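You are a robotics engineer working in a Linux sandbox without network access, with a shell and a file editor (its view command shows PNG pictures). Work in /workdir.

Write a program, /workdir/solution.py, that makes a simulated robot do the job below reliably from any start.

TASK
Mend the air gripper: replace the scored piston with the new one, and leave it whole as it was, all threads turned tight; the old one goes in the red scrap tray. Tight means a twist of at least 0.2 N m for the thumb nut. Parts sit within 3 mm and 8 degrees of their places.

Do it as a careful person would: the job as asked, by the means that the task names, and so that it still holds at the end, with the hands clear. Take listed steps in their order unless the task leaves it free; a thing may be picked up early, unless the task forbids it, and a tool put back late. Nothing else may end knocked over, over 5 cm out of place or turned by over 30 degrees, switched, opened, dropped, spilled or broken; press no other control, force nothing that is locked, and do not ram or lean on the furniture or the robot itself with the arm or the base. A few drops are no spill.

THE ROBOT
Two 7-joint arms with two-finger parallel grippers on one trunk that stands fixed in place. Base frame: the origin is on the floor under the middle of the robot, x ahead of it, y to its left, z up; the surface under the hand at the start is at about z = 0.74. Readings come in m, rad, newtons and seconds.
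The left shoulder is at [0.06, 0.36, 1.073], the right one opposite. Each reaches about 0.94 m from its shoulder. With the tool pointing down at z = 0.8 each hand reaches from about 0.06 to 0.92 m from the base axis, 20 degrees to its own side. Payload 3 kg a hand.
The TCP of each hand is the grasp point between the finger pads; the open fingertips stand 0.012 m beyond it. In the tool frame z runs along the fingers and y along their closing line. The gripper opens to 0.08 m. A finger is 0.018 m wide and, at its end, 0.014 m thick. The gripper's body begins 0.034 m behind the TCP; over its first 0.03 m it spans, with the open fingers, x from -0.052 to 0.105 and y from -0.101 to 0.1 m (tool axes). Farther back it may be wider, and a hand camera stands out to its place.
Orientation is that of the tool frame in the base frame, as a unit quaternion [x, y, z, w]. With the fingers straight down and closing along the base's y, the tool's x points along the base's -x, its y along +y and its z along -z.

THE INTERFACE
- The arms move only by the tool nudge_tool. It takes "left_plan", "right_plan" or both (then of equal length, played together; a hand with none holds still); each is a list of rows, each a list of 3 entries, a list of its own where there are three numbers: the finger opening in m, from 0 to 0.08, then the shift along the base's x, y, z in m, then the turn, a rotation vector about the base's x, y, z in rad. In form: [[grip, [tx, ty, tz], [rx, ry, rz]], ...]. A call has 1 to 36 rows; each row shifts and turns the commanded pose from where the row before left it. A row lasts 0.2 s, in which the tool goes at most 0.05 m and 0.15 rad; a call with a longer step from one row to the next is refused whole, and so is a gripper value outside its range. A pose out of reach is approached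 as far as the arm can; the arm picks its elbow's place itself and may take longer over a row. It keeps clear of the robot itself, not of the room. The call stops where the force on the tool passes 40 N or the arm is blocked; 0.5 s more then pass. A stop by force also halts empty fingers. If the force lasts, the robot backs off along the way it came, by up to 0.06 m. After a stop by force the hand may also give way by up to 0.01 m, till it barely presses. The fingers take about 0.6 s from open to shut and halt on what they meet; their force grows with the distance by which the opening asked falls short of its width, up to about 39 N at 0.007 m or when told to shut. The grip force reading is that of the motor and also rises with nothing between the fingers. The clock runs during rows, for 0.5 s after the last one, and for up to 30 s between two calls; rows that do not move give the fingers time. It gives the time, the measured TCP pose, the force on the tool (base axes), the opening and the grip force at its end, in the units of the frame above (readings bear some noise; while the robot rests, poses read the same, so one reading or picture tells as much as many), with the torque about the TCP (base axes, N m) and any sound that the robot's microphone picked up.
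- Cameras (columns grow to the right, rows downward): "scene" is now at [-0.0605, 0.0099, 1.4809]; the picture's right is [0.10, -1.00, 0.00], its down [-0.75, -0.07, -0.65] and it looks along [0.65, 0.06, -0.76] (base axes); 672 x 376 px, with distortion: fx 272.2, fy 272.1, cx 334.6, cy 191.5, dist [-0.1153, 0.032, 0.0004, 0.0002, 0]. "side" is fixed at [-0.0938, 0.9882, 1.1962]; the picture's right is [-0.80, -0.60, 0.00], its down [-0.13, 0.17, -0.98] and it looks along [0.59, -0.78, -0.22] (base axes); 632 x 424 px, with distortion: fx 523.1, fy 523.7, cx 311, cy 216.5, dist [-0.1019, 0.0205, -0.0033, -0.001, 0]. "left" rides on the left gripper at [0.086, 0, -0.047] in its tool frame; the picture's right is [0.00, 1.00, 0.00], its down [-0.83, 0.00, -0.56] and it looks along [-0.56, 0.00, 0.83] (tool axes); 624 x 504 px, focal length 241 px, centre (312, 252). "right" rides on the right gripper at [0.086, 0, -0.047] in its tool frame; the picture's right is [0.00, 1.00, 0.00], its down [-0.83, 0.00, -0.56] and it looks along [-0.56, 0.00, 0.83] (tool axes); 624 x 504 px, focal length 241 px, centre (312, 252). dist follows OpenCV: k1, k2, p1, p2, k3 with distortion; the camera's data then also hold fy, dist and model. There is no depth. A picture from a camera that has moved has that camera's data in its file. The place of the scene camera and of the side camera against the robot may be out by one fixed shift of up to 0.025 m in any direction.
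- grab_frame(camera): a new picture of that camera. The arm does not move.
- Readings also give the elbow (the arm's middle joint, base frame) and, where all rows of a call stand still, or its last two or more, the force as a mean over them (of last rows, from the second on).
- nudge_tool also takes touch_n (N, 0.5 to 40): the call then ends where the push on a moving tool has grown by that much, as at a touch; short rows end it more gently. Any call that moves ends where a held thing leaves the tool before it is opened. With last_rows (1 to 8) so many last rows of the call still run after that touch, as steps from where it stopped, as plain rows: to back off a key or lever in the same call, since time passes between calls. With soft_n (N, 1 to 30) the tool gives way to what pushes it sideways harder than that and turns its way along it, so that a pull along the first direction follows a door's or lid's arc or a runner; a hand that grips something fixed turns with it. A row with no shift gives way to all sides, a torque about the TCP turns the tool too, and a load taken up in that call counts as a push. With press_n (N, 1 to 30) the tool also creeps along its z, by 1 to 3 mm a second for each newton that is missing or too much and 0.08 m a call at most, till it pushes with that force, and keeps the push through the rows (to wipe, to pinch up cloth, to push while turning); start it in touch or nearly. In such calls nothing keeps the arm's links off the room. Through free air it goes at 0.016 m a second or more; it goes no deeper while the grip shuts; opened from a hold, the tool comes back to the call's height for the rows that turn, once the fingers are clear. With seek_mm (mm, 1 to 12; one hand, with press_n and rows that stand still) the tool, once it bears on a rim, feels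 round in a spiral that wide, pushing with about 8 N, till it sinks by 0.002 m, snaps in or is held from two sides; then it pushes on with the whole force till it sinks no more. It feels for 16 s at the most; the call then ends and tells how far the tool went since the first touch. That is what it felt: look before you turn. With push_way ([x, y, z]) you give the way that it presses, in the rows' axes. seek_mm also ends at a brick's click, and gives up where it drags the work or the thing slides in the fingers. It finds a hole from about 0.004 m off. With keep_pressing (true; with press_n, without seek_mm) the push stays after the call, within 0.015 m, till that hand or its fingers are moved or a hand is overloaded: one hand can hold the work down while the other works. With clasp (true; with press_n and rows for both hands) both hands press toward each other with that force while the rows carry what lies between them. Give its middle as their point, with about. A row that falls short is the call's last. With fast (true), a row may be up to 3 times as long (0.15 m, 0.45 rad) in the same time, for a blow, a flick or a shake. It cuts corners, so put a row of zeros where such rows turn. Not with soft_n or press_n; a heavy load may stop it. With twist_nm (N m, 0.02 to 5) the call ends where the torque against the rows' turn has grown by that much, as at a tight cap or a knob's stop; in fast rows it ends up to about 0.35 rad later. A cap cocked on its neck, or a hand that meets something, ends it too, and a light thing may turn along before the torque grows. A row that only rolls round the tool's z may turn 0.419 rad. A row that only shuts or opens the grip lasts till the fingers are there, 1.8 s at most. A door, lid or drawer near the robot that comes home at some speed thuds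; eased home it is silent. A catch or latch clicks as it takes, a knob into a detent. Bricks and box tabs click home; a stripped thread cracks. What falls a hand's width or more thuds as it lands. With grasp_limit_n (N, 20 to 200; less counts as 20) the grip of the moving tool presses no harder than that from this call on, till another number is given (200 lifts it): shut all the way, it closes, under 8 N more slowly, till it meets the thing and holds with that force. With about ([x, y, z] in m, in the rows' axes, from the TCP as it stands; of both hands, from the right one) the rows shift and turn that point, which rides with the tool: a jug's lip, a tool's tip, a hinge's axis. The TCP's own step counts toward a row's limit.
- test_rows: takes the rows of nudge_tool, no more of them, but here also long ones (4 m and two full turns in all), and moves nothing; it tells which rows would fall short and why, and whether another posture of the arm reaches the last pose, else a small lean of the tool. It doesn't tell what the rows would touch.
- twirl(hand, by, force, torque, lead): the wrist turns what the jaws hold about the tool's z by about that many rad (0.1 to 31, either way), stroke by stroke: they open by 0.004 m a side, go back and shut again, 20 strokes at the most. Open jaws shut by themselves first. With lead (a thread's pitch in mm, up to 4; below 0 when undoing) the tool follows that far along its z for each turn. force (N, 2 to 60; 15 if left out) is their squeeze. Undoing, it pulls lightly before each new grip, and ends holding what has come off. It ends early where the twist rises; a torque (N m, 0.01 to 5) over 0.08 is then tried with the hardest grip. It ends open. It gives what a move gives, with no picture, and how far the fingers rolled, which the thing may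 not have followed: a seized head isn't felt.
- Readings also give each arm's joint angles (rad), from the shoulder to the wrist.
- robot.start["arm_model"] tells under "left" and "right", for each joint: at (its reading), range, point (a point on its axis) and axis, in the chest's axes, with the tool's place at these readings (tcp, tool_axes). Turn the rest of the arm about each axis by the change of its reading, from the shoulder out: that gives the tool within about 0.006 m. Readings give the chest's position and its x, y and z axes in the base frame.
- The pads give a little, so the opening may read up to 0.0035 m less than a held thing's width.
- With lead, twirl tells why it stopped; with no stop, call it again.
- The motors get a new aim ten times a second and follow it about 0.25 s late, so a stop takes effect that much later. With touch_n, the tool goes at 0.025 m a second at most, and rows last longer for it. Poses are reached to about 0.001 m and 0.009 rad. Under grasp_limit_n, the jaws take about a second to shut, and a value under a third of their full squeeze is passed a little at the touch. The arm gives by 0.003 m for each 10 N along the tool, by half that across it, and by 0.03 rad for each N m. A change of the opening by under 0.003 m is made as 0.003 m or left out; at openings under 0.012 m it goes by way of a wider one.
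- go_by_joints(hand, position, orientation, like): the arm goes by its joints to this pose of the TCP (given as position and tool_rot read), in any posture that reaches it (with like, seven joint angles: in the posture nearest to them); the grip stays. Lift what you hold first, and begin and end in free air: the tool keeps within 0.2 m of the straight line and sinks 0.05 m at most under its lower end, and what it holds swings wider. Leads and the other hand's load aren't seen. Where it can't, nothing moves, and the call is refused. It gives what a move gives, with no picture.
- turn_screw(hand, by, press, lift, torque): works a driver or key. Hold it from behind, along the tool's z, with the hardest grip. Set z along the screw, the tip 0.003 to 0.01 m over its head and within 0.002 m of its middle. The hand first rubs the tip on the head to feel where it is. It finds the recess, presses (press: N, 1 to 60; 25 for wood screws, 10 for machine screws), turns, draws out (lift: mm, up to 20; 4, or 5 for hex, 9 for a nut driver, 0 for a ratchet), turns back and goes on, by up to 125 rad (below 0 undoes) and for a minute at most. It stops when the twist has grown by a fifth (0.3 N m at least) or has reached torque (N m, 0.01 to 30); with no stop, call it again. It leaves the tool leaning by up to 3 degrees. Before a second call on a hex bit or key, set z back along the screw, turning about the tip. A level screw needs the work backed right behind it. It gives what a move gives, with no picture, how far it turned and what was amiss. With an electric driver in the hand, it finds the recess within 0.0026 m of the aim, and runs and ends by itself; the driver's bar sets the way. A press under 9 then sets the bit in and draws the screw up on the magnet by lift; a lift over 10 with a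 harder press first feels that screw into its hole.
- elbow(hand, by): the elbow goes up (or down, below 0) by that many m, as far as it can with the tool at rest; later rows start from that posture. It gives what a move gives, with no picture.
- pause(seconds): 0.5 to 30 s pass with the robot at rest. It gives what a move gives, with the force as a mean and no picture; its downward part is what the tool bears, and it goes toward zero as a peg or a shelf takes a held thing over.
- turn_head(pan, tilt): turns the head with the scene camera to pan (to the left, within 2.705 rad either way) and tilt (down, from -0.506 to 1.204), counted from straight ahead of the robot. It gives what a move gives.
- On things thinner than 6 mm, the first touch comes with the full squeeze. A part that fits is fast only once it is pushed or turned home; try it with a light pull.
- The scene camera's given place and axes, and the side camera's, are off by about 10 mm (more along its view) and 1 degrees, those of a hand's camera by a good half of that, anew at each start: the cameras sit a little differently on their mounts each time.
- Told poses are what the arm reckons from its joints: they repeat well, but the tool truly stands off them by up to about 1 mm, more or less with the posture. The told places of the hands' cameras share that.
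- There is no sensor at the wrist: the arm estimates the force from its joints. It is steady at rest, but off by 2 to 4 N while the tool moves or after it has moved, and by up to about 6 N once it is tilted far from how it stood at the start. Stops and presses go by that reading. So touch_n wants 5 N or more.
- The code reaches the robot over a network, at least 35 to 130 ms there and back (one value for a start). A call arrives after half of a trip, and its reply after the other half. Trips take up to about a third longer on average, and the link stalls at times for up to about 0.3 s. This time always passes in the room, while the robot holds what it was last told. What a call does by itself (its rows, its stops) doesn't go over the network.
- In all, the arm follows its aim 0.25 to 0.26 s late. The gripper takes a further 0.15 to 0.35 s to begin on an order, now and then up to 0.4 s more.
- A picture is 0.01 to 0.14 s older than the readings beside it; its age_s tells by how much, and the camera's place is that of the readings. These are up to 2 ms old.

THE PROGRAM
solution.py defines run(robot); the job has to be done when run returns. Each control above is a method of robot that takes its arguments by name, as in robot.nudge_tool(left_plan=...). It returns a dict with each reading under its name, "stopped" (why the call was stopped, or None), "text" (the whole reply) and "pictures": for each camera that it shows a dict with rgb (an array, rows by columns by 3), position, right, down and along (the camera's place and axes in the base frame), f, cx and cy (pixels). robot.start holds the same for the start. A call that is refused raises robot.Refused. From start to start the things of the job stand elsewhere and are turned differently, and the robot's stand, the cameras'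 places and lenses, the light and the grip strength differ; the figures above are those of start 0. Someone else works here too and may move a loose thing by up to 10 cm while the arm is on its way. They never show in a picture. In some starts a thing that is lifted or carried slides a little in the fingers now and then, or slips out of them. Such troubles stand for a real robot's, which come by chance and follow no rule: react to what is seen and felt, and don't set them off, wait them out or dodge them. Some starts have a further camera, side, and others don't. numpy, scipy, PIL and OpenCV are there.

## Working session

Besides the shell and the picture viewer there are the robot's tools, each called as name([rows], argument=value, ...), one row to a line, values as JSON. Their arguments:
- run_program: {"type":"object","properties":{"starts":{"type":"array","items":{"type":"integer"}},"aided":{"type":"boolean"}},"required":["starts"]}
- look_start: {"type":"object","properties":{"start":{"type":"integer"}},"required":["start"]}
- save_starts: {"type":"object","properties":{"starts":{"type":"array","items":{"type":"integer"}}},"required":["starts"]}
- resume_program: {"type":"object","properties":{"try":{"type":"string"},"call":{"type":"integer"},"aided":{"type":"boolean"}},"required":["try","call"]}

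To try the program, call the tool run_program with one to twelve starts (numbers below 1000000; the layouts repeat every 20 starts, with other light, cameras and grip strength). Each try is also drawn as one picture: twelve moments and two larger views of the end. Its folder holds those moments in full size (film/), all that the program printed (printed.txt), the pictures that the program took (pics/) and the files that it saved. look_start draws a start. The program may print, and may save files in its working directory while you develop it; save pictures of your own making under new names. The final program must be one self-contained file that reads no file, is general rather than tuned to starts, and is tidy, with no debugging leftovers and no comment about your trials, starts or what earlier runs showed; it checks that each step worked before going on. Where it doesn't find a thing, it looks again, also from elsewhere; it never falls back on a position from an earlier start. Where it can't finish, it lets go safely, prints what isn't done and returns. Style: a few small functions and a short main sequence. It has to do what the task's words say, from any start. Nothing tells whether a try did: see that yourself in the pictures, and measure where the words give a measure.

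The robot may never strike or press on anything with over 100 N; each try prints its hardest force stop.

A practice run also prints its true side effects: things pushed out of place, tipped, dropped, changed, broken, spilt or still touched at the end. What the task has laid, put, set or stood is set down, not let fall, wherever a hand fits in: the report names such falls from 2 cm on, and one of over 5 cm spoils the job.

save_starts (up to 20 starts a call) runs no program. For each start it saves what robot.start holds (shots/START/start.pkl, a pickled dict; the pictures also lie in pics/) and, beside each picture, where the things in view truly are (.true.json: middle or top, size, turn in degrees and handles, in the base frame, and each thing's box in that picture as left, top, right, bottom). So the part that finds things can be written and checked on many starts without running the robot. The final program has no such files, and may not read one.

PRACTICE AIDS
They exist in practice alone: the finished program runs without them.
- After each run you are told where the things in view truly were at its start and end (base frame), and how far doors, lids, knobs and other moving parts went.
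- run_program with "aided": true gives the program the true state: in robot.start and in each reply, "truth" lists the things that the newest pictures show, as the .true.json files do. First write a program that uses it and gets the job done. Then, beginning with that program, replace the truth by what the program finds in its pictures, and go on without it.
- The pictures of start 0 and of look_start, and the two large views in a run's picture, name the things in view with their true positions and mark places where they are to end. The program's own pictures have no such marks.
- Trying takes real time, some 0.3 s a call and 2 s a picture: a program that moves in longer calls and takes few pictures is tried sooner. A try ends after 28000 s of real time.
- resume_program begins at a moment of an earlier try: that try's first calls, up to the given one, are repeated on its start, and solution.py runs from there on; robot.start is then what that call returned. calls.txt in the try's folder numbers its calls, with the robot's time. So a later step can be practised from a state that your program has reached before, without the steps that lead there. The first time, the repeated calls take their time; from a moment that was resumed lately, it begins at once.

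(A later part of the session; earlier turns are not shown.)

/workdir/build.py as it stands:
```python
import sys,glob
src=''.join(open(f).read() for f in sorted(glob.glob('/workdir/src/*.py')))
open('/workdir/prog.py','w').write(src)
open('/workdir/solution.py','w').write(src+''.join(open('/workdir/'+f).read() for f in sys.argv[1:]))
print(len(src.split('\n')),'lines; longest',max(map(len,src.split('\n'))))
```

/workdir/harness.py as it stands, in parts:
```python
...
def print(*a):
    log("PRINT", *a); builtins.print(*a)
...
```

View /workdir/v/a.png

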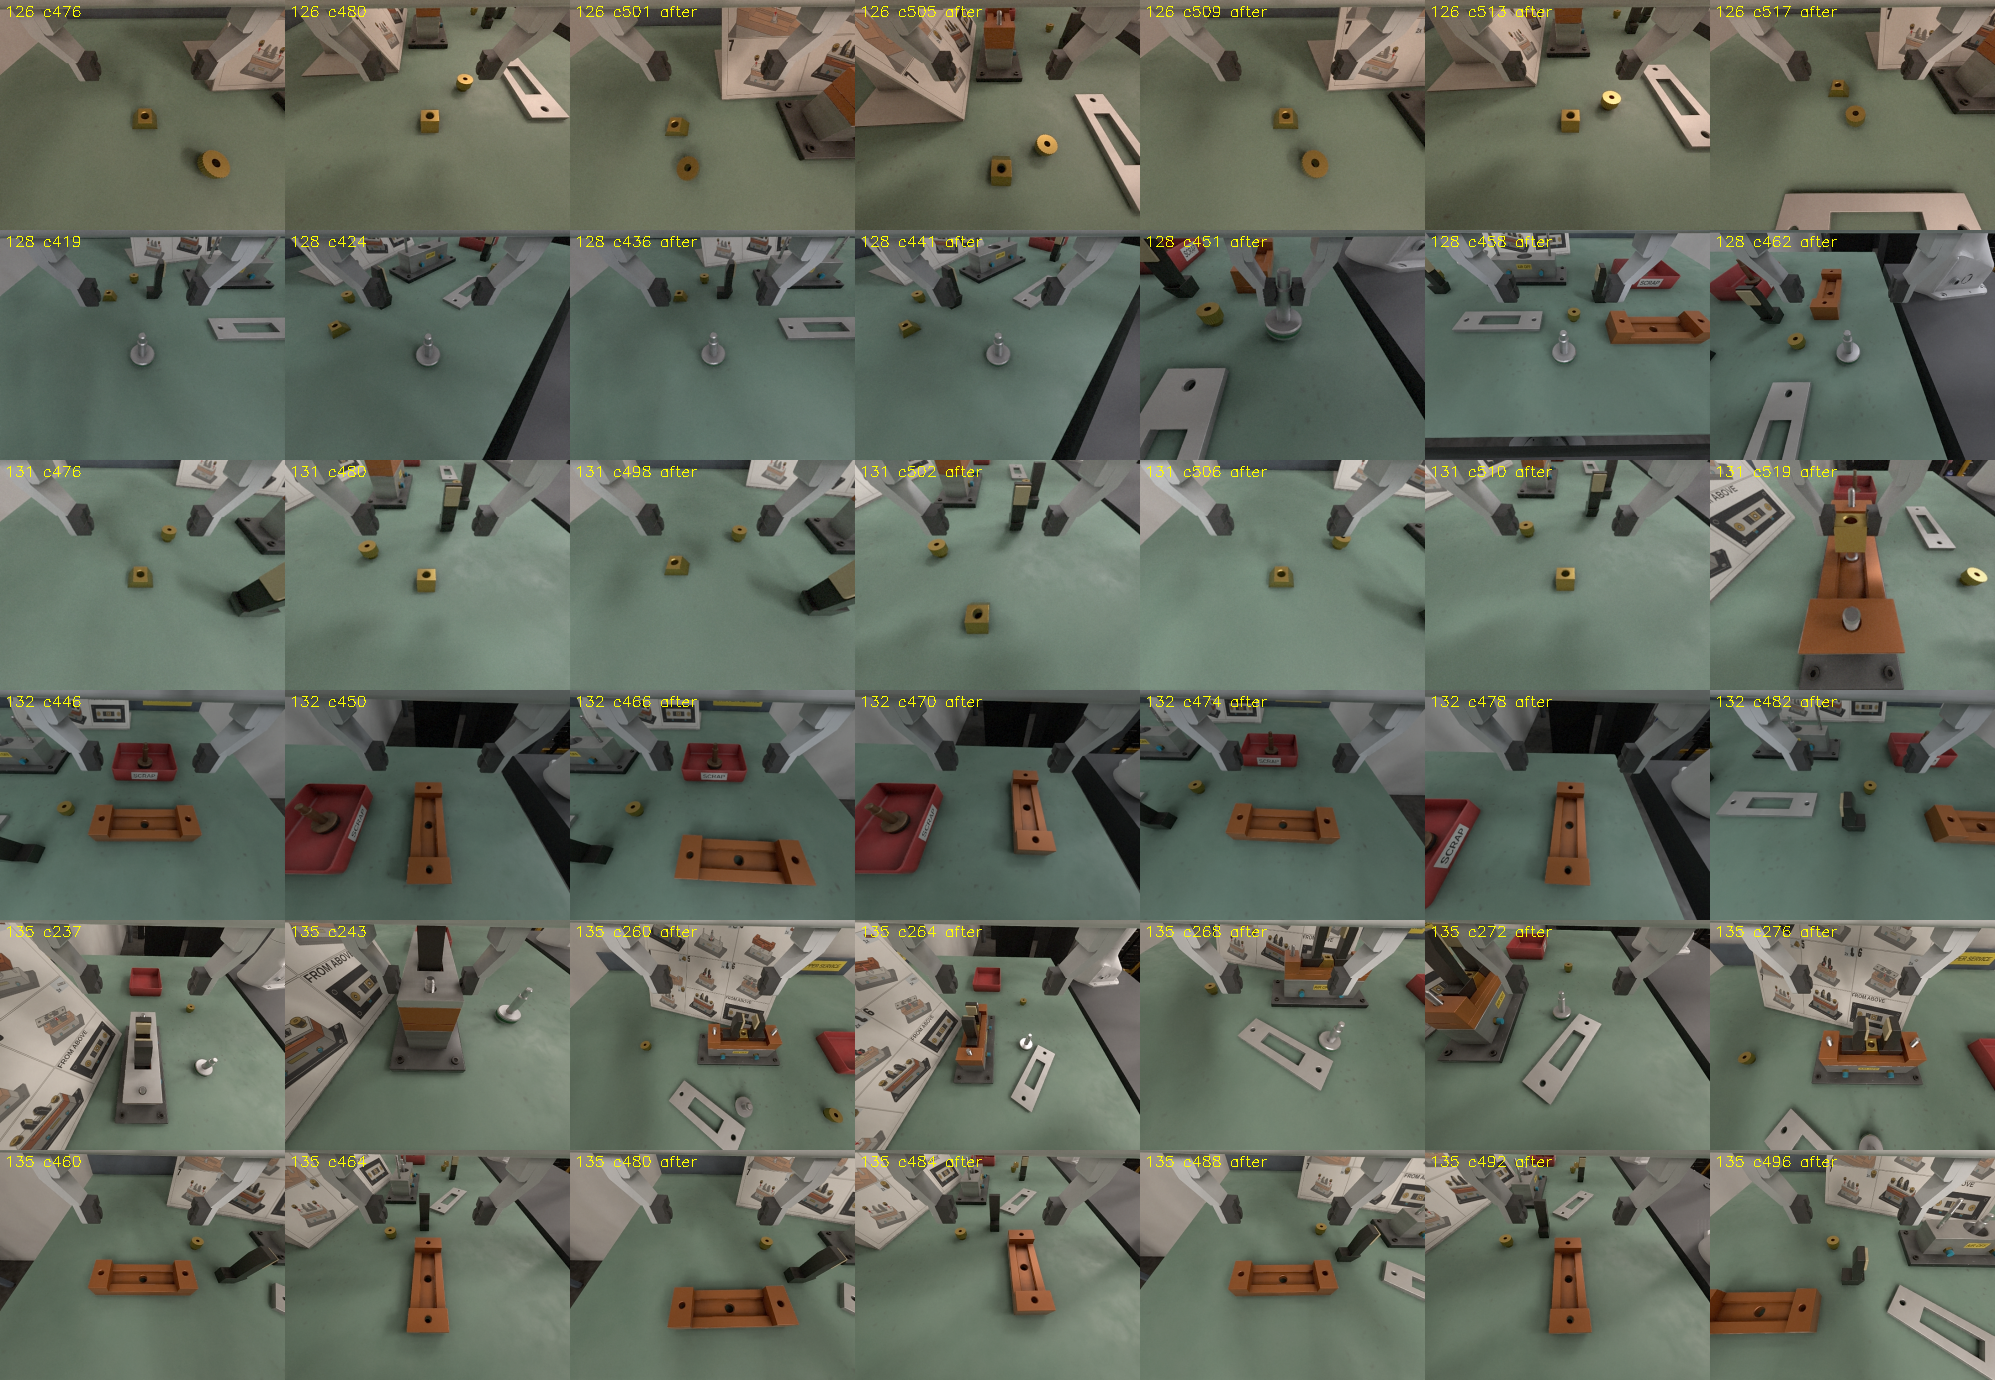

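View /workdir/v/b.png

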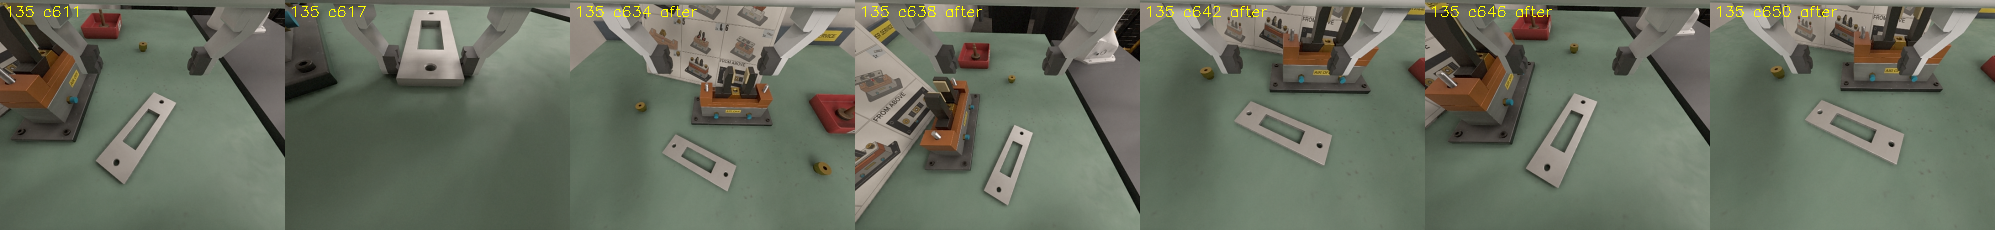

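View /workdir/v/c.png

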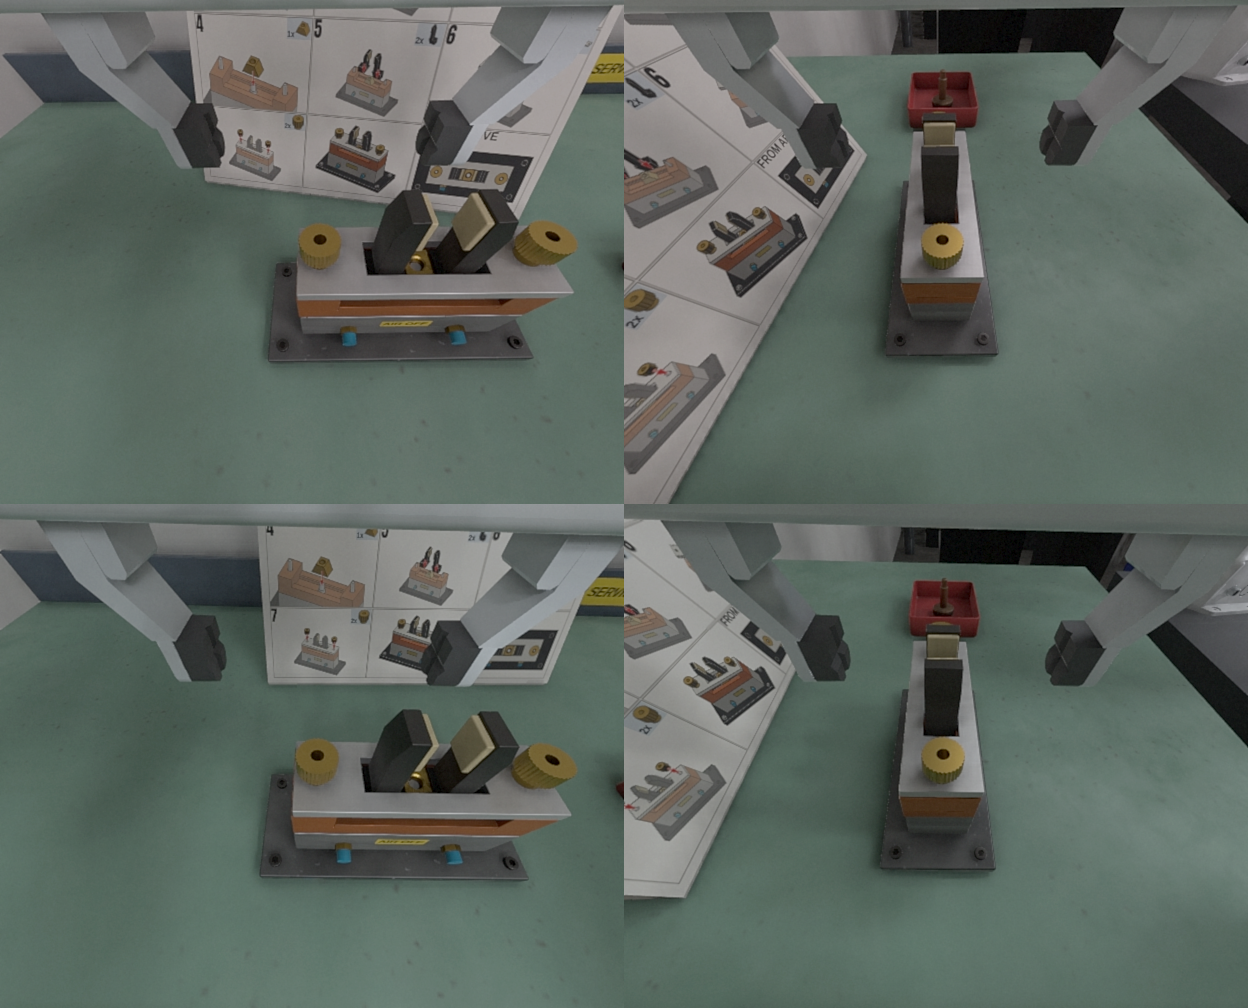

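```bash
cd /workdir; cmp solution.py final_039.py && python3 build.py harness.py rs.py
```

```text
1054 lines; longest 119
```

resume_program(try="038_start189", call=533, aided=true)

```text
start 189: the program ran to its end; ended at 954 s after 33 calls; force stops 0; side effects: none; picture: runs/041_start189/film.png
truly, at the start (base frame, m): new piston middle [0.408, 0.084, 0.77], turned -4.0 degrees; guide plate middle [0.57, 0.05, 0.813], turned -90.0 degrees; brass wedge middle [0.57, 0.05, 0.82], turned -90.0 degrees; gripper jaw middle [0.57, 0.019, 0.847], turned -90.0 degrees; gripper jaw middle [0.57, 0.08, 0.847], turned 90.0 degrees; cover plate middle [0.57, 0.05, 0.834], turned -90.0 degrees; thumb nut middle [0.57, 0.12, 0.848], turned -90.0 degrees; thumb nut middle [0.57, -0.02, 0.848], turned -90.0 degrees; scrap top [0.56, -0.29, 0.744], turned -90.0 degrees; leaflet middle [0.811, 0.14, 0.873], turned -78.0 degrees; red scrap tray middle [0.56, -0.29, 0.757], turned -90.0 degrees
truly, at the end (base frame, m): new piston middle [0.57, 0.05, 0.794], turned 11.0 degrees; guide plate middle [0.571, 0.05, 0.813], turned -90.0 degrees; brass wedge middle [0.398, 0.18, 0.749], turned 89.0 degrees; gripper jaw middle [0.311, 0.044, 0.779], turned -90.0 degrees; gripper jaw middle [0.391, -0.014, 0.779], turned 90.0 degrees; cover plate middle [0.56, 0.304, 0.744], turned -90.0 degrees; thumb nut middle [0.45, 0.28, 0.75], turned -90.0 degrees; thumb nut middle [0.411, -0.14, 0.75], turned -91.0 degrees; scored piston middle [0.561, -0.291, 0.774], turned -89.0 degrees; scrap top [0.56, -0.29, 0.744], turned -90.0 degrees; leaflet middle [0.811, 0.14, 0.873], turned -78.0 degrees
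```

```bash
cd /workdir; grep 'found wedge\|hold \|lowered\|PRINT' runs/041_start189/log.txt | cut -c1-120; cp final_039.py solution.py; cmp solution.py runs/040_start135/solution.py && echo "solution.py = the file of the last unaided batch"; grep -c 'pickle\|truth\|harness\|DEV' solution.py; python3 -c "import solution; print(callable(solution.run))"
```

```text
 found wedge at [325 -181 752] h165 t93 ERR [-0.2 -0.9 -0.0] true y-90.0 t90
  hold SLID 1.25 vs 1.55 by 5.1 wedge at [413 169 768] h180 t17 ERR [-0.8 0.3 4.3] true y89.0 t34
  hold ok 1.53 vs 1.54 by 0.0 wedge at [403 180 766] h-180 t23 ERR [0.2 0.5 4.0] true y89.0 t40
  lowered ok short 1.6
 found wedge at [398 179 748] h-1 t0 ERR [0.1 -0.9 -0.5] true y89.0 t0
solution.py = the file of the last unaided batch
0
True
```

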